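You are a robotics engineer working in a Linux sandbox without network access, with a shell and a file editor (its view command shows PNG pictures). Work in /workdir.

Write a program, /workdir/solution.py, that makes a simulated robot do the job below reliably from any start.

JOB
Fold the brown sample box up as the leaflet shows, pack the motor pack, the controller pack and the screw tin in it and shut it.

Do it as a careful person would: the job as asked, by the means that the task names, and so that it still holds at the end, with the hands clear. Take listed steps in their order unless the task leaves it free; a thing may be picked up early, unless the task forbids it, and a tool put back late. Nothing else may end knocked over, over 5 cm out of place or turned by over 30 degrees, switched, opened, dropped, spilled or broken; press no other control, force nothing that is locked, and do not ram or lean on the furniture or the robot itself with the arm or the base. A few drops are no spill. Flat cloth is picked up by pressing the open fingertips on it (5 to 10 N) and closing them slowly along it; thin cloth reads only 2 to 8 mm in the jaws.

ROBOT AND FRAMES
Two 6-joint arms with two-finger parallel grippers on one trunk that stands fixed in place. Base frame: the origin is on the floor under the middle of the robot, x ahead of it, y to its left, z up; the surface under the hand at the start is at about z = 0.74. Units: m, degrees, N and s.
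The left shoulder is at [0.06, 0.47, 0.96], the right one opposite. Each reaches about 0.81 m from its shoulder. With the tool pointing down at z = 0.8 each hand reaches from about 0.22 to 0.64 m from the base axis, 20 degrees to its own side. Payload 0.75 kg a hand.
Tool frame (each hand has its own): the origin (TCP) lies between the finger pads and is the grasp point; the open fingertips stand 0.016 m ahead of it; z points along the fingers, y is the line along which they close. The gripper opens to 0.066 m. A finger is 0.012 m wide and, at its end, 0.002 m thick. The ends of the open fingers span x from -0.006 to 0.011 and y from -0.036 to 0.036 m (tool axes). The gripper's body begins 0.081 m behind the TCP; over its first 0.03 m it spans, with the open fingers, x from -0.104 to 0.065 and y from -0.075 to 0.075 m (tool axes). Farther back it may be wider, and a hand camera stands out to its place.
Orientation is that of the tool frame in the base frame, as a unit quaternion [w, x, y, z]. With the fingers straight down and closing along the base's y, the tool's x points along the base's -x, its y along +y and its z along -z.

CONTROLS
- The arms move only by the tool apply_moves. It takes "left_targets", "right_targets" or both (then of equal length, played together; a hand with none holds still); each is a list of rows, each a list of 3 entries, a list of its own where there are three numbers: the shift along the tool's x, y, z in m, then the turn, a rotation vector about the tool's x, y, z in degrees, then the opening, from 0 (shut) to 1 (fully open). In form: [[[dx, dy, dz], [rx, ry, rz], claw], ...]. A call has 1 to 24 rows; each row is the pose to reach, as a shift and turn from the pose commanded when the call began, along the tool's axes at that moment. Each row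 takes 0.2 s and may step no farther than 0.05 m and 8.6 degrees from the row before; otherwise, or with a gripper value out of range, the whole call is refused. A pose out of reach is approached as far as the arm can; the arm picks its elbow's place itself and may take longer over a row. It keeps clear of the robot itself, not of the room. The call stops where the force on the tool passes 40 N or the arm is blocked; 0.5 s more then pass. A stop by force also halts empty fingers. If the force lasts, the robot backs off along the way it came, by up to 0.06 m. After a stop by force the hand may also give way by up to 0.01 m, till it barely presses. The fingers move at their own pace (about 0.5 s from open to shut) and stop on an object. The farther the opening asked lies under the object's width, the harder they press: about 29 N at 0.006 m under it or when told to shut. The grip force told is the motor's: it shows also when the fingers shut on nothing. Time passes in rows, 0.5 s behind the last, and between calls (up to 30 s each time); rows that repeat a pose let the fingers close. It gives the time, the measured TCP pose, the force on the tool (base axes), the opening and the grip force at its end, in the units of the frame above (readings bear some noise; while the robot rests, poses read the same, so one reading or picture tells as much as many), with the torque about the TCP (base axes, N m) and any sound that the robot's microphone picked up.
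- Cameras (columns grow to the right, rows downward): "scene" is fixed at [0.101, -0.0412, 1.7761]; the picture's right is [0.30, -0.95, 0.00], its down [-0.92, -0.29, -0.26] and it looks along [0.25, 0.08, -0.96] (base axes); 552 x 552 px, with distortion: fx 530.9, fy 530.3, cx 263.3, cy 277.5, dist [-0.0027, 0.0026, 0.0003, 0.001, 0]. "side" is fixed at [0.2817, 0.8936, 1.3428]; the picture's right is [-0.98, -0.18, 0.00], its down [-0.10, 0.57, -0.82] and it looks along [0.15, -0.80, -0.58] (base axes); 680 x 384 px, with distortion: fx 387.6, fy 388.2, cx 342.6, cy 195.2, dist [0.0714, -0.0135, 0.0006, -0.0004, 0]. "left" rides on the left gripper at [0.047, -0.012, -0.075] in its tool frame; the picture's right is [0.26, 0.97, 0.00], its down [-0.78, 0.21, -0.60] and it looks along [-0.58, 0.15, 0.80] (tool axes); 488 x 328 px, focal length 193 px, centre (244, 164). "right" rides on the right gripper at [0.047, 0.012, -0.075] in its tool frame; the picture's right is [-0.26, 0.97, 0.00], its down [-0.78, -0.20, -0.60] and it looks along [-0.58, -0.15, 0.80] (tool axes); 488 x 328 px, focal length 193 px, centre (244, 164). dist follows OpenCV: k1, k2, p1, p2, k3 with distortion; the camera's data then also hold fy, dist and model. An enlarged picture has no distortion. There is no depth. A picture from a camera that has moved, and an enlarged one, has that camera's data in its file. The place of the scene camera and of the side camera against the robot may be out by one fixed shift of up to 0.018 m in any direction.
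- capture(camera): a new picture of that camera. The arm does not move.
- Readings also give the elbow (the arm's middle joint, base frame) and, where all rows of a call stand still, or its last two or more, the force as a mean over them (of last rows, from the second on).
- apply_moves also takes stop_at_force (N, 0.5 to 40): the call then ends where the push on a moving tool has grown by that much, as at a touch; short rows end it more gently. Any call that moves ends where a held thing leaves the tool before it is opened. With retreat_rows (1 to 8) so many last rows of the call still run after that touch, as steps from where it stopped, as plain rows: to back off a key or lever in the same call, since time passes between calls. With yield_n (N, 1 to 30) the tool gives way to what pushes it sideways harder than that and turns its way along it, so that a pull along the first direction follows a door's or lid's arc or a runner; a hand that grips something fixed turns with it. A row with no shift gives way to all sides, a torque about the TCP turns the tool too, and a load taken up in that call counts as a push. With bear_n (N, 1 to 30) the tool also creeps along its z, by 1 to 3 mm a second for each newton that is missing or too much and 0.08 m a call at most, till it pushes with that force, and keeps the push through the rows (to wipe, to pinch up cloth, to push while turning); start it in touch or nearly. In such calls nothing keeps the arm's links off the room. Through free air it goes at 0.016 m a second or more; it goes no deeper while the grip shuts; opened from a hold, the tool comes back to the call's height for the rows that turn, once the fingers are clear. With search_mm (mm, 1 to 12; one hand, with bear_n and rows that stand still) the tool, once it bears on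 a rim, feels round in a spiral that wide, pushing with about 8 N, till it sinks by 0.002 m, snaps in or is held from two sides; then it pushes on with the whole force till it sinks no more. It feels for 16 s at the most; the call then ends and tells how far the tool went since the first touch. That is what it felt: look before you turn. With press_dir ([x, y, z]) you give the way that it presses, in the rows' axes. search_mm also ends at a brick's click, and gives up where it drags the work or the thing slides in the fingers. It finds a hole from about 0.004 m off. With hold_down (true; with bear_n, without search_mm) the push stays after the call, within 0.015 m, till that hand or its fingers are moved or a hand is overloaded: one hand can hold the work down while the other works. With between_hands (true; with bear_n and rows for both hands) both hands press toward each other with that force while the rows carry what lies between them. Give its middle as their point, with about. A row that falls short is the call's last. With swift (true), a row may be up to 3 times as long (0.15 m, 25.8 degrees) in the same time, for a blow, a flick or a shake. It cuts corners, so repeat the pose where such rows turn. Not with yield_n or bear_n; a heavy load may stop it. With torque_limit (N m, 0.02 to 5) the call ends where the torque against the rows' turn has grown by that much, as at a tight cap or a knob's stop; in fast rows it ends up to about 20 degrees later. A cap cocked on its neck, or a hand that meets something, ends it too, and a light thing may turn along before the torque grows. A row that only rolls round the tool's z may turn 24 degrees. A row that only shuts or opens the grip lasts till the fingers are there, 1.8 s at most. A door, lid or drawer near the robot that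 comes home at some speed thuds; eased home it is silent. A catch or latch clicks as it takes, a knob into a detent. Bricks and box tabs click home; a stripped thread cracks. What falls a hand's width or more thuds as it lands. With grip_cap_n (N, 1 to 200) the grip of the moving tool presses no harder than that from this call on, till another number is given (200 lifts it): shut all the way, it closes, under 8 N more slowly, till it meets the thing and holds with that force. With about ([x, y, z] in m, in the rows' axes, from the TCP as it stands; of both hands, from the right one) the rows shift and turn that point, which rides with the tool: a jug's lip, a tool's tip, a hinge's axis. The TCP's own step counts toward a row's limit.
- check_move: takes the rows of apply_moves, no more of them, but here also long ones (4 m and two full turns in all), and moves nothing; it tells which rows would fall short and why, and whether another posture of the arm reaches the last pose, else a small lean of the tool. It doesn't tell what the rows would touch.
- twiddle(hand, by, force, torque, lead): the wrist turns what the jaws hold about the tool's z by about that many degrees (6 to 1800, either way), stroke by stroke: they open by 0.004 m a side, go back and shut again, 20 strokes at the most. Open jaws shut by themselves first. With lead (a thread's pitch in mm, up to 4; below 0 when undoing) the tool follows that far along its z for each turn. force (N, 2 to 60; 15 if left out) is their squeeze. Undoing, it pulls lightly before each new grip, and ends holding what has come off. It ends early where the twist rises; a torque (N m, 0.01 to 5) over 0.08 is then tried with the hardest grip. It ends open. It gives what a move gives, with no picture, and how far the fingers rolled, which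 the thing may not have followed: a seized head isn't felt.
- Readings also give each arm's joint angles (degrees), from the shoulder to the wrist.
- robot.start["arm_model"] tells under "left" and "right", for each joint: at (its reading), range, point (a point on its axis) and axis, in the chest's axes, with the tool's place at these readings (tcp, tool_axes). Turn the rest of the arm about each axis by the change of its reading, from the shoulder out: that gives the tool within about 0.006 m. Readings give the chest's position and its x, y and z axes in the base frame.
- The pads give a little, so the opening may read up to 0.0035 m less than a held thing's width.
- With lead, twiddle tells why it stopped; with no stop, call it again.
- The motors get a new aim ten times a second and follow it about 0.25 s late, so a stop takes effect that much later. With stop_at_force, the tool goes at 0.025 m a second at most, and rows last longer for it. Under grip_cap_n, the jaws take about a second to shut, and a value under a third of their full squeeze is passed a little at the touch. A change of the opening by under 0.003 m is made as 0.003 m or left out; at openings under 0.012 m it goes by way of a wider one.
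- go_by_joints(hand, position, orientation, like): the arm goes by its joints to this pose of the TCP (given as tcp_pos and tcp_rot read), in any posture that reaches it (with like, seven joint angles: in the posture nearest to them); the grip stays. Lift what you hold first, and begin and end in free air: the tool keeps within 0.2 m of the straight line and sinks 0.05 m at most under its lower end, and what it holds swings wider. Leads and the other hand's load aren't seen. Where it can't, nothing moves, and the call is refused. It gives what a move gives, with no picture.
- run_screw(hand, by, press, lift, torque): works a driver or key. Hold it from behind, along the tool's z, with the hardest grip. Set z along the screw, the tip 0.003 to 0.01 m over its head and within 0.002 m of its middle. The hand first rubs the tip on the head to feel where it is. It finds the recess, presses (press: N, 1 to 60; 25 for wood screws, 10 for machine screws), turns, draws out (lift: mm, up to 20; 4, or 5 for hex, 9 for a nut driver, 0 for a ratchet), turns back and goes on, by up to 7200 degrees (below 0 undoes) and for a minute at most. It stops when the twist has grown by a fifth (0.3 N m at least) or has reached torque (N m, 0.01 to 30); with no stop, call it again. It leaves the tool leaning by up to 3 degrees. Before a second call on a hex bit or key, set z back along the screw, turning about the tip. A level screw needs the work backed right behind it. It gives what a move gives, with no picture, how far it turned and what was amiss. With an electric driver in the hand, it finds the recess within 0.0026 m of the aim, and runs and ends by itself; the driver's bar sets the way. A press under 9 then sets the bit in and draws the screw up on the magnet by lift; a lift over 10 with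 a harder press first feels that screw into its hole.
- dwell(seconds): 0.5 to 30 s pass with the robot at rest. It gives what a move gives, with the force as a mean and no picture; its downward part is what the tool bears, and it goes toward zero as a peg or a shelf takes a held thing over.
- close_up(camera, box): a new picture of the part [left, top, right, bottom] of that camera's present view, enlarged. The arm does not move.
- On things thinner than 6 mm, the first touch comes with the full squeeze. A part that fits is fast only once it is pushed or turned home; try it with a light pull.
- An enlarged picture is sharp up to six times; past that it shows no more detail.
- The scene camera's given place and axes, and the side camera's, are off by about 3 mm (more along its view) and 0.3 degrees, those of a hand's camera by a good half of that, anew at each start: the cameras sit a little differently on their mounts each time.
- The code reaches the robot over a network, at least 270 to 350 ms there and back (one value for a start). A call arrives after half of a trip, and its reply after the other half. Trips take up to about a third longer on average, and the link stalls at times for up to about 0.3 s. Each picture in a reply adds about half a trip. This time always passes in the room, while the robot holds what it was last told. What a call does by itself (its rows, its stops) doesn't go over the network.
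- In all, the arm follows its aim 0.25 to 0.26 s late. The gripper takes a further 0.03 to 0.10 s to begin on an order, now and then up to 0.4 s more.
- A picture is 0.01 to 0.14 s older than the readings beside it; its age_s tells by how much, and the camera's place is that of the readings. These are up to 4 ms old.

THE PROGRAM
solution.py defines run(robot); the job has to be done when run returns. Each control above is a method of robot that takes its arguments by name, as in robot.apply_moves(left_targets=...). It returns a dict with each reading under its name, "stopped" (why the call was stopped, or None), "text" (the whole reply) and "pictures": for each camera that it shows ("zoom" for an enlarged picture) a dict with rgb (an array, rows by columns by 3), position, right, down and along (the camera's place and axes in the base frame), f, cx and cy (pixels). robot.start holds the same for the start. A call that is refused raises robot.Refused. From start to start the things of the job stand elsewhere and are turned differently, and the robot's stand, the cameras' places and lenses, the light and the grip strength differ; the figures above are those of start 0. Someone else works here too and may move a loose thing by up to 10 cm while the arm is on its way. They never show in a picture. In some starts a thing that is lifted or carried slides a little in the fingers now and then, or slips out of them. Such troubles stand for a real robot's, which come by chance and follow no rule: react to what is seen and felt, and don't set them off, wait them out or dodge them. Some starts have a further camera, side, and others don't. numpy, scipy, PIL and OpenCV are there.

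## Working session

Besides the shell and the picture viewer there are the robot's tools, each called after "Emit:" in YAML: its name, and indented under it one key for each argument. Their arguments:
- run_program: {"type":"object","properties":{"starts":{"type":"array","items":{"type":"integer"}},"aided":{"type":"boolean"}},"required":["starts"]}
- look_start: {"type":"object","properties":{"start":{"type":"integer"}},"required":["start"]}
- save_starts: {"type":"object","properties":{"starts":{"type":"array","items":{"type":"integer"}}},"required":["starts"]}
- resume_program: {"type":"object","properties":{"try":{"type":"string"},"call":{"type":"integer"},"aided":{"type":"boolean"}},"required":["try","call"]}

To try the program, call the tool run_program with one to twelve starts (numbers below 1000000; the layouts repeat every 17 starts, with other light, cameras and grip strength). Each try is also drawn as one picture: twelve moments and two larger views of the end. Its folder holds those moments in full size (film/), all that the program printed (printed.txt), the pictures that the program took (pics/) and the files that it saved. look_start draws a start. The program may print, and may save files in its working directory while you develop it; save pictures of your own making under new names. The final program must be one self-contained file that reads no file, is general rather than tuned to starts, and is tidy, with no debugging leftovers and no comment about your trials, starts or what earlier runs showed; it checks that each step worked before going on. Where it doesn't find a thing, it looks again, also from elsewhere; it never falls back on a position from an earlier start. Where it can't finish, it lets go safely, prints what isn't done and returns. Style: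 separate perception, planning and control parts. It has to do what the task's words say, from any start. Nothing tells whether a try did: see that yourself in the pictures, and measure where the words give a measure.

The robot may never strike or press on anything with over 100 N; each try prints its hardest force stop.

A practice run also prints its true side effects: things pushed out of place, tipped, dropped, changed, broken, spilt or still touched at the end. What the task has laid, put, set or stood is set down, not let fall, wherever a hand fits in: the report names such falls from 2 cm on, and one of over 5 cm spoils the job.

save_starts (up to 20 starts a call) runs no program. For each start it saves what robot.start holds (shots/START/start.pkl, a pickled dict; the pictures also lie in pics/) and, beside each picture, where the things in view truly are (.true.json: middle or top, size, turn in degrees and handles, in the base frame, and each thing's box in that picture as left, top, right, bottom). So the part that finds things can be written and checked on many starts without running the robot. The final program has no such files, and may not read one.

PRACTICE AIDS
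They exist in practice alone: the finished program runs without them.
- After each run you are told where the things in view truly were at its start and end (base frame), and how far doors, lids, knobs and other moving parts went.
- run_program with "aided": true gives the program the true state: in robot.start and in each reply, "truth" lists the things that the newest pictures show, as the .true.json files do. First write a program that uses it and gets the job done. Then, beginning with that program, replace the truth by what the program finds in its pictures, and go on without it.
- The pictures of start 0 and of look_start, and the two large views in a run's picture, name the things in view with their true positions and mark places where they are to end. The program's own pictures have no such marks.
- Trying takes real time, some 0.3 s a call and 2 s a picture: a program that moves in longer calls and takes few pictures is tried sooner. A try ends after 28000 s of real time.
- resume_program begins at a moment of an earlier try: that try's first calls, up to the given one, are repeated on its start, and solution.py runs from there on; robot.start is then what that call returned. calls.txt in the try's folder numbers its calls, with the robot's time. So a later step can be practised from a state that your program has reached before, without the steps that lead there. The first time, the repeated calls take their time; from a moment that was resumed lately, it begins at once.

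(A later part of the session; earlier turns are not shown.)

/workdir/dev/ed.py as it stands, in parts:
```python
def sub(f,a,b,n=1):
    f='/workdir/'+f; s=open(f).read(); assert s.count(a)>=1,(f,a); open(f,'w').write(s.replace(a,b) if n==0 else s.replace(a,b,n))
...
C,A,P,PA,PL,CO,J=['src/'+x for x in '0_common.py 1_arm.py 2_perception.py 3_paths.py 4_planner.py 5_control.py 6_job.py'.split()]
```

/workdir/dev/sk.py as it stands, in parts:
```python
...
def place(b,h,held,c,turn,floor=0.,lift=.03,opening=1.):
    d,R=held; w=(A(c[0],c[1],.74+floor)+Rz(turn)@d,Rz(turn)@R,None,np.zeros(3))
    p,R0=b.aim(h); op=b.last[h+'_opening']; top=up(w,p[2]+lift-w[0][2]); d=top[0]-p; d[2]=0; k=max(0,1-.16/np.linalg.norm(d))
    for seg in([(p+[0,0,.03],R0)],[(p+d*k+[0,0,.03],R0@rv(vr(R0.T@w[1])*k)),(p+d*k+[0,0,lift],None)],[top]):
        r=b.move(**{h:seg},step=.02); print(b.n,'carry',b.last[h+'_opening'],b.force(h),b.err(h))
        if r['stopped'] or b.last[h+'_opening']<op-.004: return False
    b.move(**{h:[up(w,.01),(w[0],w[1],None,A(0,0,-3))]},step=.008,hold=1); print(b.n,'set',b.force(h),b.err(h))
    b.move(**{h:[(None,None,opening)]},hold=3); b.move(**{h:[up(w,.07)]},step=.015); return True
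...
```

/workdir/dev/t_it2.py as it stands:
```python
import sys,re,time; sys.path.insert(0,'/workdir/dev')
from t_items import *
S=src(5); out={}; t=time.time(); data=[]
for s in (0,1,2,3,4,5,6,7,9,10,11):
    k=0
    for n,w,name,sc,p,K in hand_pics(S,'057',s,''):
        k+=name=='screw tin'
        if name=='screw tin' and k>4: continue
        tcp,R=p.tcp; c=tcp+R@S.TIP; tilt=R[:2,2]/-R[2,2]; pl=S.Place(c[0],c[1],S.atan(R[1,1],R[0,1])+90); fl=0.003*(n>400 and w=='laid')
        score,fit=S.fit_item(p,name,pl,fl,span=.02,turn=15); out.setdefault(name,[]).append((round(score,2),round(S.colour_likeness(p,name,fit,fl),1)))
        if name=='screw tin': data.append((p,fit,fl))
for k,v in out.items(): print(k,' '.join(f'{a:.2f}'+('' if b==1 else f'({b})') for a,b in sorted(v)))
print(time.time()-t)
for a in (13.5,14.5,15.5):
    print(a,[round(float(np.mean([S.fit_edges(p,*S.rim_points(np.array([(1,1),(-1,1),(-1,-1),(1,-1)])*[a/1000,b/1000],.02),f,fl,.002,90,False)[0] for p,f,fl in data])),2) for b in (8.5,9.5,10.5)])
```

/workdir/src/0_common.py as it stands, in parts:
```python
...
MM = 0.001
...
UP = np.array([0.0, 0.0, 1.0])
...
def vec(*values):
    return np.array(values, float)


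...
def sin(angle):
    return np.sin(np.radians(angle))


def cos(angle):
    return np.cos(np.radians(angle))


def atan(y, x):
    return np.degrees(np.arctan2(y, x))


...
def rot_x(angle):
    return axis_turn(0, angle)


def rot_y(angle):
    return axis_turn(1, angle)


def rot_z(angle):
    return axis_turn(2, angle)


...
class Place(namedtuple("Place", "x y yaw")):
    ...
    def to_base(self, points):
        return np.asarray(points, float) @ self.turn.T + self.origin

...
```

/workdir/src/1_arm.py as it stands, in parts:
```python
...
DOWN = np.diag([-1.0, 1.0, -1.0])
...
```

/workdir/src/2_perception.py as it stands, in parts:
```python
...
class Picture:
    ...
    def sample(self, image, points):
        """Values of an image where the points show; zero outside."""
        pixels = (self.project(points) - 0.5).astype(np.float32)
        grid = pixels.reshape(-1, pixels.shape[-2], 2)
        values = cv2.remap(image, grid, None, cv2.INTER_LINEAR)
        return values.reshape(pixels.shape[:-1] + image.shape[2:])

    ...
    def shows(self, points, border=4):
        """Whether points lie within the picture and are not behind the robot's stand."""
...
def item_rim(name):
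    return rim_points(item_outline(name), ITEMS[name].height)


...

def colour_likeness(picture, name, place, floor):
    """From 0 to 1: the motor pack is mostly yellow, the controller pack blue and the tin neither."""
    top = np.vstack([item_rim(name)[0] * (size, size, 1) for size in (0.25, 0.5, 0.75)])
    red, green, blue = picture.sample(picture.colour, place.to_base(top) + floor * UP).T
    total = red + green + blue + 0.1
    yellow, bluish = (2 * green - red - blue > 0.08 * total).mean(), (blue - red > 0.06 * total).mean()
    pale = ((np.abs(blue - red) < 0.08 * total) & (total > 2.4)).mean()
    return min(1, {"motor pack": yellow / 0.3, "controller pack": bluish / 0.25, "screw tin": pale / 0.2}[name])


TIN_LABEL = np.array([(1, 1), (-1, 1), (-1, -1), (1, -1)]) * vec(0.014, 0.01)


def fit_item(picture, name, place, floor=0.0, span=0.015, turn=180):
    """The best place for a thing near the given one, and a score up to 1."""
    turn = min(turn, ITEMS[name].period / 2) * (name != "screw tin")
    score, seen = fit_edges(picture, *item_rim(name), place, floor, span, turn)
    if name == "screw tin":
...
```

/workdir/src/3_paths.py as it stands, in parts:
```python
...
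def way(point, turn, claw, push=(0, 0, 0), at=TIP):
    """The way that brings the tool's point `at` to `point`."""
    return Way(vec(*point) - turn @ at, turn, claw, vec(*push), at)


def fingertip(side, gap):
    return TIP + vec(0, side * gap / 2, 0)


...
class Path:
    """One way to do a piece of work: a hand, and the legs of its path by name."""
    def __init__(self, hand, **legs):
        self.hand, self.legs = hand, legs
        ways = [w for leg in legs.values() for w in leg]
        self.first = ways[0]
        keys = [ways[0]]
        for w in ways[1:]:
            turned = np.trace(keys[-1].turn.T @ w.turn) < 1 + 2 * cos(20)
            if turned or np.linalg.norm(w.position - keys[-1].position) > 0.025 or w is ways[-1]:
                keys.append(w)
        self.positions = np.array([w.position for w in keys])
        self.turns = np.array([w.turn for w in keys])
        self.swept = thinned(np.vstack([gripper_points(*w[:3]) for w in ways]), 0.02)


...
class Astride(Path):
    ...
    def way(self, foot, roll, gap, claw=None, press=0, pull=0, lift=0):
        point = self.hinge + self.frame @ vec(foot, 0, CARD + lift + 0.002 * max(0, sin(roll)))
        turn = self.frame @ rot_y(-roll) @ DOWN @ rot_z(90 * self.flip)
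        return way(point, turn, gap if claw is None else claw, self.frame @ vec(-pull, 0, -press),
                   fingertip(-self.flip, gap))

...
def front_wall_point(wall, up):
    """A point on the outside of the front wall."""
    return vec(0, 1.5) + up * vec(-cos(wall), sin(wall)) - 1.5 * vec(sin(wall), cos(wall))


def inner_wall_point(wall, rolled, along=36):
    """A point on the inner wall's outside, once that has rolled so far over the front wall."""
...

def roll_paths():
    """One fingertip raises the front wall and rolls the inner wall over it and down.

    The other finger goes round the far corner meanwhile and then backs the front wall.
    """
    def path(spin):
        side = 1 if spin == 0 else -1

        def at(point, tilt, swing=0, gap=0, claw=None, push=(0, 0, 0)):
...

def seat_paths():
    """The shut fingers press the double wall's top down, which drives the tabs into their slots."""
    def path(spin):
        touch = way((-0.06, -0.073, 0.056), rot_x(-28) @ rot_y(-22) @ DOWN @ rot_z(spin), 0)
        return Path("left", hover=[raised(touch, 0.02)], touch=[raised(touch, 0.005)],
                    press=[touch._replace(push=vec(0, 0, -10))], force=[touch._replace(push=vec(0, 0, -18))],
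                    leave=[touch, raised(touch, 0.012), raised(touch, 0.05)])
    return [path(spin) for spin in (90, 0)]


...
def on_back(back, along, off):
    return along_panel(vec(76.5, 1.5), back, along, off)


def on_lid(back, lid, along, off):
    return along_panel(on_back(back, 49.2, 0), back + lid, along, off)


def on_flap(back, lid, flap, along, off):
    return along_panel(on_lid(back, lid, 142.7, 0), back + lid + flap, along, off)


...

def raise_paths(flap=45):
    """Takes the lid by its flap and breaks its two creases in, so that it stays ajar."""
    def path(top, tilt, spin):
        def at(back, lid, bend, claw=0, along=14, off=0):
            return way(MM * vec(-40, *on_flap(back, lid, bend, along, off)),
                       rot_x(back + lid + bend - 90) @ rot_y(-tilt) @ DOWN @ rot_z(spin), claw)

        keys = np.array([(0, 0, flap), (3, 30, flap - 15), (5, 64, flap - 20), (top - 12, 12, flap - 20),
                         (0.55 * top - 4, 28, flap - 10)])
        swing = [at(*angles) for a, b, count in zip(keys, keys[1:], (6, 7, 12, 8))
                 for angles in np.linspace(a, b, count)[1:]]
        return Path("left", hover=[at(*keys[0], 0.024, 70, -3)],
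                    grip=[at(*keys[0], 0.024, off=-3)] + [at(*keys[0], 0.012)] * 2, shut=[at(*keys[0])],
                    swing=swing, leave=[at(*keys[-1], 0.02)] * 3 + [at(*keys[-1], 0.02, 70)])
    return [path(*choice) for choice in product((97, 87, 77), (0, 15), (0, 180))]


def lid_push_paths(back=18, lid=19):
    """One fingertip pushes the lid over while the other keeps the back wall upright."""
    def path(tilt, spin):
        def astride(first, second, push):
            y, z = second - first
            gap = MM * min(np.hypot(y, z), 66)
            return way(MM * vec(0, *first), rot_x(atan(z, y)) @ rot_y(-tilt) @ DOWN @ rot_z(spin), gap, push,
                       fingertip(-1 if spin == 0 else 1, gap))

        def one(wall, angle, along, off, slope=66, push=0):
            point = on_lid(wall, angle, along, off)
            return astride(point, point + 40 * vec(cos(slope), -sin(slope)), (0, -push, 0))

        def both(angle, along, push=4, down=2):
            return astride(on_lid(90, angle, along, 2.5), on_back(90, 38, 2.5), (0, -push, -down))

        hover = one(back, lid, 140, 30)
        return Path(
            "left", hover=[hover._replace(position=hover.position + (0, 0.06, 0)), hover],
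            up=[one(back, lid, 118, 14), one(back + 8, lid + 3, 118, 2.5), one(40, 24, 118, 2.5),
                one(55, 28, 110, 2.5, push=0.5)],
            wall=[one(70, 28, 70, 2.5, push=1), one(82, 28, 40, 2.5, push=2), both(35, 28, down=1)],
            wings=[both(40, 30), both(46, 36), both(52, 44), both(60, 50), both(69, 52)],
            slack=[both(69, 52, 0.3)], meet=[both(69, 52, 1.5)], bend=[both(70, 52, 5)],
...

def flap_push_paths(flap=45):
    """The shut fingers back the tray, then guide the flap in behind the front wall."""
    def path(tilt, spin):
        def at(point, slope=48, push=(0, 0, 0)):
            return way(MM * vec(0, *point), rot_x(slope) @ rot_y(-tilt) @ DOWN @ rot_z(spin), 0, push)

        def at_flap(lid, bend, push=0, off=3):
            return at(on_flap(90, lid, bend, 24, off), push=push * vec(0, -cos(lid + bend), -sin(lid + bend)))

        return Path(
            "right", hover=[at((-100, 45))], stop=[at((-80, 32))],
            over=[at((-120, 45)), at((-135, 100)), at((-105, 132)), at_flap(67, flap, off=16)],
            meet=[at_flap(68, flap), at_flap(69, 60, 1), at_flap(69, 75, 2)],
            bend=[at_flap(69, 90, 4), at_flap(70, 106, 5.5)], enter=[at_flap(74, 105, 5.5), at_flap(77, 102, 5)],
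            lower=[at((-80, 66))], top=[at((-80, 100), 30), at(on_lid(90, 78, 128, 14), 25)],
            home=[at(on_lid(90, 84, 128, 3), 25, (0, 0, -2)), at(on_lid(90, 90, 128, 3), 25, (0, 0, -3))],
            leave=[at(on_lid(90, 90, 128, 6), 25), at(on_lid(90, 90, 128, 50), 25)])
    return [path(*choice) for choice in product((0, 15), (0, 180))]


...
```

```bash
cd /workdir; sed -n 296,346p src/2_perception*; ls v | tail -30; cat dev/t_it3.py; cat dev/ed.py; cat dev/lg.py; cat dev/t_plan.py
```

```text
        return self.hangs_on[:, [BoxModel.NAMES.index(name) for name in creases]].any(1)


RIMS = Rims()
Edges = namedtuple("Edges", "panel point normal offset sigma expected")


def peak(values):
    """For each row: where its largest value lies, between the samples, and that value."""
    at = np.clip(values.argmax(1), 1, values.shape[1] - 2)
    before, top, after = (values[np.arange(len(at)), at + k] for k in (-1, 0, 1))
    return at + np.clip(0.5 * (before - after) / np.minimum(before - 2 * top + after, -1e-6), -1, 1), top


def outline_edges(picture, model, reach, ignored):
    """Measures how far the box's outline against the table lies from the model's."""
    point = model.from_flat(RIMS.panel, RIMS.point)
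    out, face = apply(model.turns[RIMS.panel], RIMS.out), model.turns[RIMS.panel][..., 2]
    normal = unit(np.cross(np.cross(face, out), point - picture.position))
    normal *= np.sign(dot(normal, out))[:, None]
    point = point + face * np.sign(dot(normal, face))[:, None] * CARD / 2
    keep = picture.shows(point) & (picture.pixel_size(point) * picture.focal[0] > 0.04) & ~ignored[RIMS.panel]
    for gap in (0.0012, 0.004):
        keep[keep] = model.first_hit(picture.position, (point + gap * normal)[keep])[0] < 0
    panel, point, normal = RIMS.panel[keep], point[keep], normal[keep]
    if not keep.any():
        return Edges(panel, point, normal, np.zeros(0), np.zeros(0), 0)

    step = np.maximum(picture.pixel_size(point), 0.0004) / 2
    count = int(np.clip(reach / np.median(step), 5, 90)) + 6
    spots = point[:, None] + (np.arange(-count, count + 1) * step[:, None])[..., None] * normal[:, None]
    warmth, light = picture.sample(picture.warmth, spots), picture.sample(picture.light, spots)
    drop = (warmth[:, :-4] - warmth[:, 4:])[:, 4:-4]
    card_to_table = ((warmth[:, :-12] > 0.09) & (light[:, :-12] > 0.2)
                     & (warmth[:, 12:] < 0.07) & (light[:, 12:] > 0.42))
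    at, strength = peak(np.where(card_to_table, drop, 0))
    found = strength > 0.035
    offset = (at - count + 6) * step
    in_sight = (light[:, count - 6] > 0.3) & (light[:, count + 6] > 0.42)
    return Edges(panel[found], point[found], normal[found], offset[found],
                 (0.0003 + step)[found], (in_sight | found).sum())


Fit = namedtuple("Fit", "place angles errors information matched expected")


def fit_box(views, place, angles, unknown=(), place_sigma=0.02, reaches=(0.01, 0.005, 0.003, 0.002)):
    """Fits the box's place, its bent creases and the cameras' errors to pictures.

    `views` holds pictures, each with the usual shift and turn (radians) of its camera.
    What hangs on the `unknown` creases is left out.
leaf.png
m.png
m2.png
scenes0.png
scenes12.png
scenes6.png
import sys,re,time; sys.path.insert(0,'/workdir/dev')
from t_items import *
S=src(5); S.print=lambda *a: cand.append(a[1])
for s in (0,1,2,3,4,5,6,7,9,10,11):
    K=ck(S,'057',s); d=f'/workdir/runs/057_start{s}'; T=truth(s); f=sorted(glob.glob(d+'/pics/*scene.png'))[2]; cand=[]
    p=S.Picture(pic(f),K['whites']['scene']).moved(K['err']); t=time.time()
    r=S.search_items(p,S.ITEMS,K['table'],S.BoxModel(K['own']['box'],{}).panel_corners()+[K['leaflet'].corners()])
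    best=[round(float(v[0]),2) for v in r.values()]
    print(s,[(n[:3],round(float(sc),2),int(np.hypot(*(np.array(pl[:2])-T[n]['centre'][:2]))*1000)) for n,(sc,pl) in r.items()],'false',sorted([c for c in cand[0] if c[1] not in best],key=lambda c:-c[1])[:2],round(time.time()-t,1))
def sub(f,a,b,n=1):
    f='/workdir/'+f; s=open(f).read(); assert s.count(a)>=1,(f,a); open(f,'w').write(s.replace(a,b) if n==0 else s.replace(a,b,n))
def between(f,a,b,new):
    f='/workdir/'+f; s=open(f).read(); i=s.index(a); j=s.index(b,i+len(a)) if b else len(s); open(f,'w').write(s[:i]+new+s[j:])
C,A,P,PA,PL,CO,J=['src/'+x for x in '0_common.py 1_arm.py 2_perception.py 3_paths.py 4_planner.py 5_control.py 6_job.py'.split()]
import sys,glob,re
# usage: lg.py run start stage [maxlines] [regex-exclude]
run,st,stage=sys.argv[1:4]; mx=int(sys.argv[4]) if len(sys.argv)>4 else 60
ex=sys.argv[5] if len(sys.argv)>5 else 'travel|park'
for s in st.split(','):
    f=glob.glob(f'/workdir/runs/{run}*_start{s}/log.txt')[0]; print('==',s)
    on=stage=='-'; n=0
    for l in open(f):
        if ' STAGE ' in l and stage!='-': on=stage in l
        if on and (not re.search(ex,l) or 'STOP' in l or re.search(r'[A-Z]=',l)):
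            l=re.sub(r'hand \[[^\]]*\]','',l.rstrip()); l=re.sub(r'\s+',' ',l).replace('[ ','[').replace('roll_front_wall/','').replace('work_on_ears/','')
            print(l[:170]); n+=1
            if n>=mx: break
import sys,time,os; sys.path.insert(0,'/workdir/dev')
from load import *
S=src(4); globals().update({k:v for k,v in S.__dict__.items() if not k.startswith('__')})
def world(i):
    T=truth(i); start=pickle.load(open(f'shots/{i}/start.pkl','rb'))
    f=f'runs/055_start{i}/pics/003_scene.png'; sc=Picture(pic(f) if os.path.exists(f) else start['pictures']['scene']).moved(vec(0,.005,-.012,0,0,0))
    lf=find_leaflet(sc); tb=TableTop([sc]); b=T['brown sample box']
    if i in(4,8,12,16): k=np.argmax(tb.inward[:,1]); tb.offsets[tb.inward[:,1]>.5]-=.08
    return Room({h:Linkage(start,h) for h in HANDS},tb,lf),Place(*b['centre'][:2],b['yaw']),{n:Place(*T[n]['centre'][:2],T[n]['yaw']) for n in ITEMS}
if __name__=='__main__':
  t=time.time(); stages=plan_stages(); print('stages',time.time()-t)
  for i in [int(a) for a in sys.argv[1:]] or range(17):
    room,p,items=world(i); t=time.time(); P=BoxPlanner(room,stages); t1=time.time(); out=[]
    print(i,'leaflet',np.array(room.leaflet).round(3),'box',np.array(p))
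    for k,s in enumerate(stages):
        p,path=P.next_place(k,p); out.append((f'->{np.array(p).round(2)}{path.hand[0]} ' if path else '')+f'{P.stage_room(k,np.array([p]))[0]:.0f}')
    print('   ',' '.join(out),'t',round(t1-t,1),round(time.time()-t1,1))
```

View /workdir/start0/pics/000_scene.png

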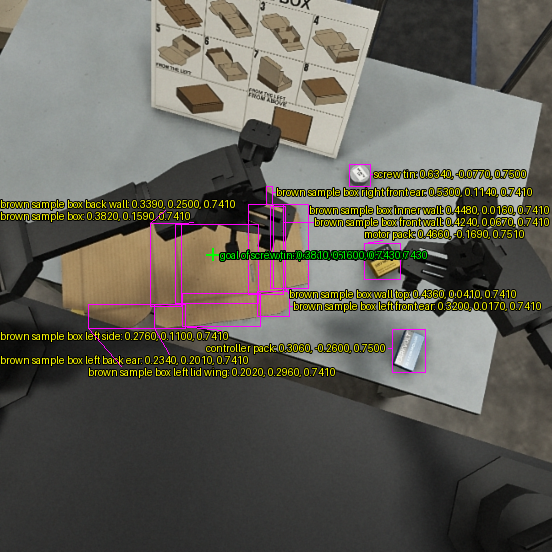

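```bash
cd /workdir; python3 dev/lg.py 057 0,9 "lid" 40; python3 dev/lg.py 061 0 "-" 40; ls runs | tail -8; cat dev/exp.py | head -60
```

```text
== 0
475 STAGE lid clock 1017.5 real 1751 cpu 21
479 LOOK [0.391 -0.02 2.651] vs true [2.5 1.6] -0.3 tilt 0 211/237 []
480 pinch/grip r lag [0 -3 -1] F [-1 -2 1] op 17.8/0
481 pinch/shut r lag [0 -3 -1] F [-2 -2 3] op 8.5/19
482 raise_lid/hold r lag [0 -3 -1] F [0 -2 12] op 8.5/18
486 LOOK [0.39 -0.022 2.458] vs true [3.1 1.7] -0.5 tilt 0 296/344 []
487 approach/hover l lag [1 1 -1] F [-3 1 1] op 23.7/0
488 pinch/grip l lag [0 3 0] F [-2 0 3] op 11.5/0
489 pinch/shut l lag [0 2 1] F [-3 1 5] op 2.2/16 flap=46
490 raise_lid/swing+leave l lag [1 4 -1] F [-4 4 -2] op 2.2/15 lid=58 flap=30
491 raise_lid/swing+leave l lag [1 2 1] F [-4 5 -2] op 20.4/0 BW=8 flap=43
492 raise_lid/leave r lag [0 -1 0] F [0 0 -2] op 29.6/0
497 LOOK [0.389 0.05 2.069] vs true [0.8 72.9] 0.1 tilt 0 119/278 [('back wall', 8, 8.1), ('lid', 58, 57.8), ('flap', 43, 42.6)]
497 lid, attempt 1: the box is not to be seen as it should be
498 clear_hands/withdraw r lag [1 -2 1] F [0 0 -3] op 45.5/0
502 LOOK [0.391 -0.022 2.062] vs true [2.8 1. ] 0.1 tilt 0 153/273 []
506 LOOK [0.391 -0.022 2.258] vs true [2.8 1.2] 0.3 tilt 0 289/319 []
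507 shut/stop r lag [2 0 1] F [-2 -1 2] op 0.0/22
510 approach/hover l lag [-2 0 -1] F [-2 -1 3] op 39.2/0
511 shut/up l lag [2 2 1] F [-2 2 0] op 39.2/0 lid=51
512 shut/up l lag [2 3 0] F [-1 2 1] op 39.2/0 BW=34 lid=55
513 shut/wall l lag [21 7 32] F [-11 23 27] op 36.3/0 | r lag [18 -12 -1] F [0 -12 3] op 0.0/23 BW=39 lid=77 FBE=102 NBE=104
514 shut/wings l lag [8 4 4] F [-2 7 5] op 59.6/1 | r lag [9 -3 0] F [-1 -6 1] op 0.0/22 BW=28 lid=125 FBE=171 fw_=110 nw_=109
515 shut/slack l lag [7 4 3] F [0 4 5] op 59.2/0 | r lag [9 -3 0] F [-1 -4 1] op 0.0/22 fw_=108 nw_=106
516 shut/None r lag [1 1 0] F [-3 -2 2] op 0.0/22 BW=26 NBE=171
518 LOOK [0.396 -0.027 2.472] vs true [2.2 2.3] 0.5 tilt 0 270/288 [('lid', 127, 126.7)]
519 shut/meet l lag [2 2 1] F [-3 5 5] op 59.2/0 | r lag [0 1 0] F [-3 -2 2] op 0.0/22 BW=22
520 shut/bend l lag [-2 -4 2] F [-2 3 2] op 59.2/0 | r lag [-3 8 4] F [-2 -2 1] op 0.0/23 fw_=106
521 shut/enter l lag [-2 -5 5] F [-3 3 3] op 59.6/0 | r lag [-2 9 4] F [1 0 1] op 0.0/22 BW=24 flap=45
522 shut/lower l lag [-2 -6 6] F [-2 1 8] op 57.3/3 | r lag [3 2 1] F [3 2 -2] op 0.0/22 BW=27 lid=127
523 shut/None r lag [1 1 2] F [-3 -4 0] op 0.0/22
524 shut/home l lag [-2 -6 8] F [-3 3 5] op 57.0/1 | r lag [0 -1 -1] F [0 0 3] op 0.0/23 BW=31 flap=76
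525 shut/leave l lag [2 2 2] F [3 -3 -2] op 40.3/0 FS=89
526 shut/None r lag [3 1 1] F [0 0 -2] op 0.0/22 BW=24 lid=111 flap=48 FBE=162 fw_=104 nw_=103
527 travel/travel l lag [-1 2 0] F [-1 0 2] op 65.9/0 lid=78 FBE=104 NBE=104
529 LOOK [0.395 -0.038 3.411] vs true [2.3 3. ] 0.4 tilt 0 152/245 [('lid', 78, 77.5), ('flap', 48, 47.8)]
529 lid, attempt 2: the lid is not down
530 clear_hands/withdraw r lag [1 0 2] F [0 0 -3] op 15.9/0 fw_=96 nw_=96
532 LOOK [0.395 -0.039 3.463] vs true [2.3 2.1] 0.5 tilt 0 190/307 []
534 travel/travel r lag [0 0 0] F [-2 -1 1] op 0.0/22 BW=19
== 9
530 STAGE lid clock 1179.7 real 1868 cpu 31
534 LOOK [0.376 -0.017 -4.374] vs true [1. 1.5] 0.6 tilt 0 203/223 []
535 approach/hover r lag [0 1 0] F [5 3 -2] op 29.8/0
536 pinch/grip r lag [-1 1 0] F [0 1 1] op 17.7/0
537 pinch/shut r lag [-1 0 -1] F [-1 -1 3] op 8.7/17
538 raise_lid/hold r lag [-1 0 -1] F [0 -1 11] op 8.7/17
542 LOOK [0.376 -0.018 -4.492] vs true [0.9 1.4] 0.5 tilt 0 244/276 []
543 pinch/grip l lag [3 0 1] F [-1 0 2] op 11.8/0
544 pinch/shut l lag [3 1 1] F [-1 1 1] op 2.2/14
544 lid, attempt 1: a pose is out of the arm's reach
545 clear_hands/withdraw r lag [-2 1 0] F [0 -1 -3] op 24.2/0
546 clear_hands/withdraw l lag [2 2 1] F [0 0 -3] op 18.3/0
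549 LOOK [0.376 -0.019 -4.476] vs true [1.5 1.4] 0.5 tilt 0 252/272 []
553 LOOK [0.375 -0.019 -4.501] vs true [1.5 1.2] 0.5 tilt 0 214/233 []
554 pinch/grip r lag [-1 1 0] F [1 2 1] op 17.7/0
555 pinch/shut r lag [-1 1 -1] F [0 1 5] op 8.4/21
556 raise_lid/hold r lag [-1 1 -1] F [1 3 13] op 8.4/22
560 LOOK [0.375 -0.018 -4.486] vs true [1.4 1.7] 0.5 tilt 0 244/274 []
561 pinch/grip l lag [1 0 0] F [-1 -1 2] op 12.1/0
562 pinch/shut l lag [2 1 0] F [-2 1 2] op 2.2/14
563 raise_lid/swing+leave l lag [0 2 -1] F [-2 6 -1] op 2.2/14 lid=56 flap=29
564 raise_lid/swing+leave l lag [-2 0 1] F [-3 5 -1] op 20.1/0 WT=81 BW=15 flap=42
565 raise_lid/leave r lag [-1 -1 0] F [-1 -1 -2] op 30.4/0
570 LOOK [0.382 0.058 -5.075] vs true [8. 77.6] -0.1 tilt 0 109/286 [('back wall', 15, 14.9), ('lid', 56, 56.1), ('flap', 42, 42.3)]
570 lid, attempt 2: the box is not to be seen as it should be
571 clear_hands/withdraw r lag [-1 0 -1] F [0 0 -2] op 46.5/0
575 LOOK [0.376 -0.019 -4.888] vs true [1.7 1.2] 0.1 tilt 0 155/303 []
579 LOOK [0.375 -0.018 -4.299] vs true [1.5 1.6] 0.7 tilt 0 237/268 []
580 shut/stop r lag [2 -1 0] F [-3 -2 1] op 0.0/25
583 approach/hover l lag [-2 0 -1] F [2 0 -4] op 39.1/0
584 shut/up l lag [2 2 1] F [0 2 -2] op 39.1/0 BW=43 lid=43
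585 shut/wall l lag [2 -9 19] F [-2 3 13] op 37.2/0 | r lag [4 1 0] F [-1 -4 0] op 0.0/24 BW=84 lid=66 NBE=89
586 shut/wings l lag [2 -12 19] F [-2 1 12] op 58.0/0 | r lag [4 1 0] F [-2 -5 0] op 0.0/25 lid=73 FBE=90
587 shut/slack l lag [2 -12 19] F [-2 -1 12] op 57.7/0 | r lag [4 1 0] F [0 -2 1] op 0.0/25
588 shut/None r lag [2 -1 0] F [-2 -2 1] op 0.0/24 BW=85
590 LOOK [0.375 -0.019 -5.107] vs true [-0. 2.5] 0.9 tilt 0 220/241 [('lid', 74, 74.3)]
591 shut/meet l lag [1 -11 18] F [-2 0 12] op 57.7/0 | r lag [2 -1 -1] F [-3 -3 2] op 0.0/24 lid=78 flap=48
592 shut/bend l lag [1 -11 17] F [-1 4 12] op 58.3/0 | r lag [4 -2 1] F [-6 -11 3] op 0.0/25 lid=80 flap=73
593 shut/enter l lag [3 -9 16] F [-2 3 11] op 58.3/0 | r lag [7 1 6] F [-1 -5 6] op 0.0/24 lid=85 flap=58
594 shut/lower l lag [3 -10 16] F [0 -1 14] op 58.0/0 | r lag [4 0 1] F [3 2 -3] op 0.0/24 BW=87 lid=87 flap=44
== 0
475 angles FW=90 WT=80 IW=99 flap=48 FS=92 FFE=90 FBE=92 fw_=96 NS=90 NFE=90 NBE=92 nw_=96
476 travel/travel r lag [-58 -367 215] F [0 0 -1] op 29.6/0 flap=48 FS=92 FBE=92 fw_=96 NS=90 NFE=-10 NBE=92 nw_=96
478 travel/travel r lag [0 -1 -6] F [-2 -3 0] op 29.6/0 FS=69 FBE=76 NS=74 NBE=4
482 LOOK [0.444 -0.039 1.009] vs true [4.6 6.5] 1.0 tilt 0 70/360 []
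482 Traceback (most recent call last):
 File "solution.py", line 2604, in run
 try: _run(robot)
 ~~~~^^^^^^^
 File "solution.py", line 2502, in run
 job = dev_start(job, robot) # DEV
 File "solution.py", line 2589, in dev_start
 exec(open("/workdir/dev/exp.py").read(), globals()); globals()[DEVCFG["exp"]](job); job.done = 99
 ~~~~~~~~~~~~~~~~~~~~~~~~^^^^^
 File "<string>", line 3, in lid1
 File "solution.py", line 2189, in approach
 self.look(path.hand)
 ~~~~~~~~~^^^^^^^^^^^
 File "solution.py", line 2106, in look
 raise Trouble("the box is not to be seen as it should be")
<run_path>.Trouble: the box is not to be seen as it should be

057_start6
057_start7
057_start8
057_start9
058_start5
059_start5
060_start5
061_start0
def lid1(job):
    st=job.stages[-1]; job.angles.update({"back wall":0,"lid":0}); print("angles",dev_short(job.angles))
    holder=job.approach(st.paths["hold"]); job.pinch(holder,18); job.follow(holder,"hold")
    ps=raise_paths(job.angles["flap"]); print("rooms",[int(job.room.of_path(p,[job.box])[0]) for p in ps])
    lifter=job.approach(ps); print("chosen",ps.index(lifter)); job.pinch(lifter,14)
    sw=lifter.legs["swing"]
    for a,b in ((0,5),(5,11),(11,15),(15,19),(19,22),(22,99)):
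        job.rig.move({"left":placed(job.box,sw[a:b])},step=0.015,turn_step=5); dev_fresh(job,"back wall","lid","flap")
    job.follow(lifter,"leave",step=0.015); job.follow(holder,"leave"); job.park("left")
    job.angles.update({"back wall":18,"lid":19}); dev_fresh(job,"back wall","lid","flap")
    job.look("right",["back wall","lid"]); job.look("right",["flap"]); dev_mark(job,"raised")
```

View /workdir/v/leaf.png

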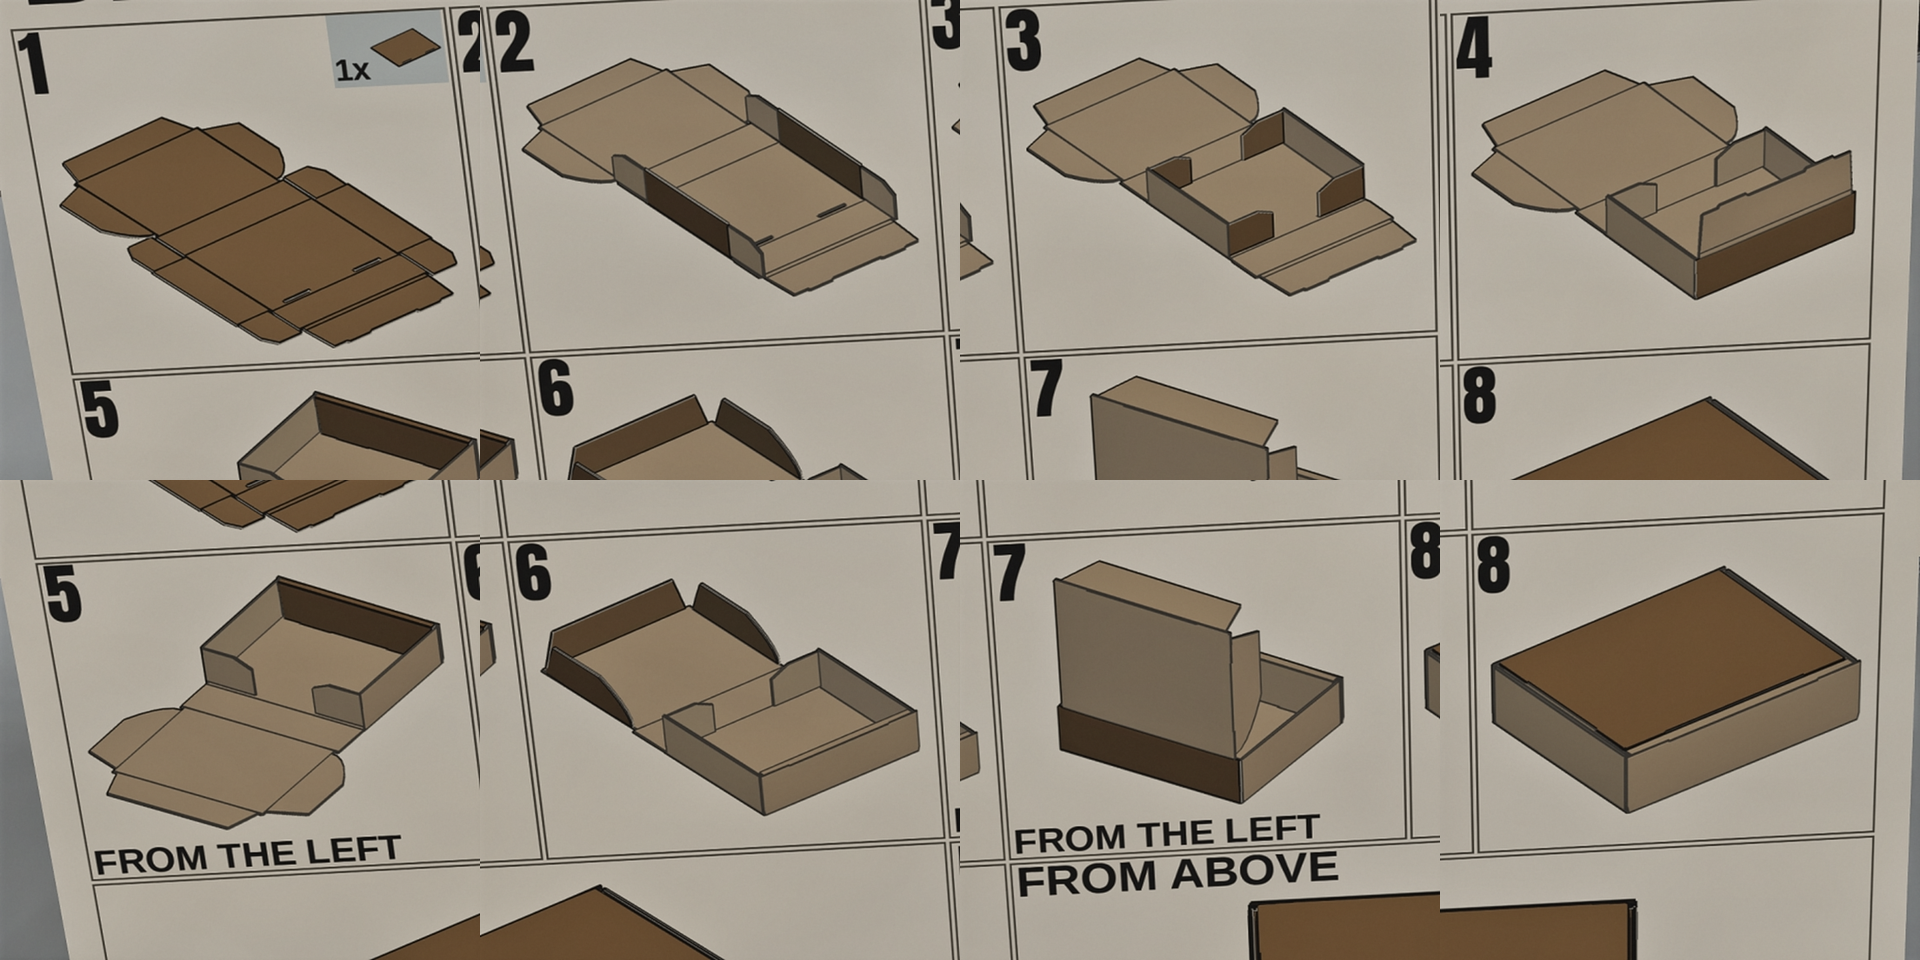

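```bash
cd /workdir; cp -r src /tmp/src_before_062; cat > /tmp/e1.py <<'EOF'
import sys; sys.path.insert(0,'dev')
from ed import *
# ---- glare
between(P,'def colour_likeness','TIN_LABEL =','''def colour_likeness(picture, name, place, floor):
    """From 0 to 1: the motor pack is mostly yellow, the controller pack blue and the tin neither.

    Glare washes a top's colours out; it then counts as nearly right, unless another's colour shows.
    """
    top = np.vstack([item_rim(name)[0] * (size, size, 1) for size in (0.25, 0.5, 0.75)])
    red, green, blue = picture.sample(picture.colour, place.to_base(top) + floor * UP).T
    total = red + green + blue + 0.1
    shares = {"motor pack": (2 * green - red - blue > 0.08 * total).mean() / 0.3,
              "controller pack": (blue - red > 0.06 * total).mean() / 0.25}
    other = max(share for owner, share in shares.items() if owner != name)
    shares["screw tin"] = ((np.abs(blue - red) < 0.08 * total) & (total > 2.4)).mean() / 0.2
    glare = min(1, (total > 3.35).mean() / 0.5)
    return min(1, max(shares[name], 0.8 * glare * (1 - other)))


''')
# ---- front wall
between(PA,'def roll_paths():','def seat_paths','''def roll_paths(first_wall=0, first_roll=0):
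    """One fingertip raises the front wall and rolls the inner wall over it and down.

    The other finger pushes the far side upright meanwhile, goes round the corner and backs the front wall.
    """
    def at(point, tilt, swing=0, gap=0, claw=None, push=(0, 0, 0)):
        turn = rot_x(tilt) @ rot_z(swing) @ DOWN
        low_corner = -np.sign(turn[2, 0]) * 0.005 * np.clip(swing / 20, 0, 1)
        return way(MM * (vec(*point) - (0, 76.5, 0)), turn, MM * (gap if claw is None else claw), push,
                   fingertip(1, MM * gap) + (low_corner, 0, 0))

    def between(point, other, push):
        x, y, z = vec(*point) - other
        return at(point, atan(z, y), atan(-x, np.hypot(y, z)), min(66, np.linalg.norm((x, y, z))), push=push)

    def on_inner(wall, rolled, along=36):
        return vec(64, *inner_wall_point(wall, rolled, along))

    def beside(wall, rolled, x, push=(0, 1, -2)):
        point, slopes = on_inner(wall, rolled), (134, 149, 177, 201, 218, 233)
        back = np.interp(wall + rolled, slopes, (24, 24, 24, 24, 21, 18))
        below = np.interp(wall + rolled, slopes, (27, 29, 29, 27, 21, 16))
        return between(point, vec(x, point[1] - back, point[2] - below), push)

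    if first_roll < 45:
        level, hover = 88, at((0, -115, 14), 45)
        lift = [at((0, y, z), 45) for y, z in ((-113, 2.5), (-99, 2.5), (-94, 20), (-85, 36), (-64, 62), (-38, 82))]
        lift += [at((25, -12, 90), 45, 20, 20), at(on_inner(88, 30, 38), 45, 50, 60)]
        over = [beside(89, rolled, 116) for rolled in (45, 60, 75)]
    else:
        level, hover = np.clip(first_roll + 25, 88, 128), beside(first_wall - 6, first_roll - 28, 116, (0, 0, 0))
        lift = [beside(first_wall, min(first_roll, level), 116, (0, 0, 0))]
        over = [beside(*angles, 116) for angles in np.linspace((first_wall, min(first_roll, level)), (89, level), 4)[1:]]
    return [Path(
        "right", hover=[hover], lift=lift, over=over + [beside(89, level, x) for x in (114, 108, 102, 96, 91)],
        down=[beside(wall, rolled, 91, (-1, 0, -3)) for wall, rolled in ((89, 100), (89, 112), (88, 130))
              if rolled > level] + [beside(86, 147, 91, (-1, -1, -3))],
        round=[between(on_inner(86, 147), vec(*other), (0, -2, -3))
               for other in ((99, 8, 10), (101, -4, 9), (99, -14, 9), (85, -16, 9), (64, -14, 12))]
        + [between(on_inner(88, 152), vec(64, *front_wall_point(88, 16)), (0, 0, -2))],
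        pinch=[at((64, 25, 16), 5, 0, 28), at((64, 22, 12), -5, 0, 26), at((64, 17, 10), -1, 0, 20, 14),
               at((64, 12, 9), 2, 0, 14, 6), at((64, 8.5, 9), 1, 0, 10, 0)],
        shut=[at((64, 3.5, 9), 1)], leave=[at((64, 3.5, 9), 1, claw=26)] * 3 + [at((64, 3.5, 90), 1, claw=26)])]


''')
sub(PA,'''                    press=[touch._replace(push=vec(0, 0, -10))], force=[touch._replace(push=vec(0, 0, -18))],
''','''                    press=[touch._replace(push=vec(0, 0, -18))],
''')
# ---- lid
between(PA,'def raise_paths','def flap_push_paths','''def raise_paths(flap=45):
    """Takes the lid by its flap and swings it up, so that it stays ajar."""
    def path(top, tilt, spin):
        def at(back, lid, bend, claw=0, along=14, off=0):
            return way(MM * vec(-40, *on_flap(back, lid, bend, along, off)),
                       rot_x(back + lid + bend - 90) @ rot_y(-tilt) @ DOWN @ rot_z(spin), claw)

        keys = np.array([(0, 0, flap), (3, 24, flap - 15), (0.55 * top, 0.45 * top, flap - 20),
                         (0.2 * top, 0.3 * top, flap - 10)])
        swing = [at(*angles) for a, b, count in zip(keys, keys[1:], (6, 14, 9))
                 for angles in np.linspace(a, b, count)[1:]]
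        return Path("left", hover=[at(*keys[0], 0.024, 70, -3)],
                    grip=[at(*keys[0], 0.024, off=-3)] + [at(*keys[0], 0.012)] * 2, shut=[at(*keys[0])],
                    swing=swing, leave=[at(*keys[-1], 0.02)] * 3 + [at(*keys[-1], 0.02, 70)])
    return [path(*choice) for choice in product((100, 90, 80), (0, 15), (0, 180))]


def lid_push_paths(back=18, lid=17):
    """One fingertip comes under the lid and pushes it over; the other then keeps the back wall upright."""
    edge_y, edge_z = on_lid(back, lid, 142.7, 0)
    first_y, first_z = max(edge_y, 190), np.clip(edge_z - 22, 32, 83)

    def path(tilt, spin):
        def astride(first, second, push):
            y, z = second - first
            gap = MM * min(np.hypot(y, z), 66)
            return way(MM * vec(0, *first), rot_x(atan(z, y)) @ rot_y(-tilt) @ DOWN @ rot_z(spin), gap, push,
                       fingertip(-1 if spin == 0 else 1, gap))

        def upper(y, z, gap=66, slope=66, push=0):
            return astride(vec(y, z), vec(y, z) + gap * vec(cos(slope), -sin(slope)), (0, -push, 0))

        def low(y):
            return upper(y, first_z, max(4, first_z - 28), np.interp(first_z, (32, 60), (56, 66)))

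        def both(angle, along, push=4, down=2):
            return astride(on_lid(90, angle, along, 2.5), on_back(90, 38, 2.5), (0, -push, -down))

        return Path(
            "left", hover=[low(first_y + 28)],
            up=[low(first_y - 25), upper(first_y - 55, 83), upper(100, 83, push=1)],
            wall=[upper(78, 85, push=2), upper(66, 86, 58, push=3), both(32, 34, down=1)],
            wings=[both(40, 34), both(46, 38), both(52, 44), both(60, 50), both(69, 52)],
            slack=[both(69, 52, 0.3)], meet=[both(69, 52, 1.5)], bend=[both(70, 52, 5)],
            enter=[both(77, 52, 5, 3)], lower=[both(82, 52, 2, 5)], home=[both(88, 52, 1)],
            leave=[upper(*on_lid(90, 70, 52, 25), 50, 35)])
    return [path(*choice) for choice in product((0, 15, 30), (0, 180))]


''')
# key poses of paths: finer
sub(PA,'1 + 2 * cos(20)','1 + 2 * cos(12)')
EOF
python3 /tmp/e1.py; python3 dev/t_it3.py; python3 dev/t_it2.py 2>&1 | tail -12
```

```text
0 [('scr', 0.83, 4), ('mot', 0.78, 4), ('con', 0.72, 3)] false [('scr', 0.56), ('mot', 0.45)] 1.7
1 [('scr', 0.85, 1), ('mot', 0.75, 1), ('con', 0.74, 2)] false [('mot', 0.6), ('scr', 0.55)] 1.6
2 [('scr', 0.86, 7), ('mot', 0.8, 5), ('con', 0.8, 6)] false [('scr', 0.45), ('scr', 0.3)] 1.6
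3 [('scr', 0.84, 4), ('mot', 0.77, 4), ('con', 0.76, 5)] false [('mot', 0.64), ('mot', 0.32)] 1.6
4 [('scr', 0.86, 6), ('mot', 0.86, 8), ('con', 0.78, 7)] false [('mot', 0.54), ('scr', 0.5)] 1.6
5 [('scr', 0.82, 5), ('mot', 0.8, 6), ('con', 0.74, 7)] false [('mot', 0.61), ('con', 0.56)] 1.6
6 [('scr', 0.88, 2), ('mot', 0.84, 3), ('con', 0.79, 2)] false [('mot', 0.64), ('scr', 0.5)] 1.6
7 [('scr', 0.87, 5), ('con', 0.8, 5), ('mot', 0.79, 5)] false [('con', 0.55), ('mot', 0.34)] 1.5
9 [('scr', 0.84, 2), ('con', 0.83, 6), ('mot', 0.81, 5)] false [('mot', 0.67), ('con', 0.57)] 1.6
10 [('scr', 0.8, 7), ('con', 0.75, 10), ('mot', 0.69, 10)] false [('mot', 0.66), ('scr', 0.45)] 1.5
11 [('mot', 0.82, 2), ('scr', 0.81, 2), ('con', 0.77, 2)] false [('mot', 0.67), ('mot', 0.54)] 1.6
controller pack 0.71(0.8) 0.76 0.77 0.78 0.79 0.80 0.81 0.82 0.82 0.83 0.84 0.84 0.85 0.85 0.87 0.87 0.87 0.87 0.87 0.88 0.88 0.88 0.89 0.90
motor pack 0.78 0.84 0.84 0.84 0.85 0.86 0.87 0.87 0.87 0.87 0.88 0.88 0.88 0.89 0.89 0.89 0.89 0.90 0.90 0.90 0.91 0.91 0.91 0.93 0.93 0.94
screw tin 0.61 0.61 0.65 0.65 0.67 0.68 0.70 0.70 0.72 0.72 0.73 0.73 0.74 0.75 0.79 0.84 0.84 0.84 0.85 0.85 0.86 0.88 0.91 0.92 0.93 0.93 0.94
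5.597018003463745
13.5 [0.76, 0.71, 0.74]
14.5 [0.75, 0.73, 0.76]
15.5 [0.62, 0.62, 0.67]
```

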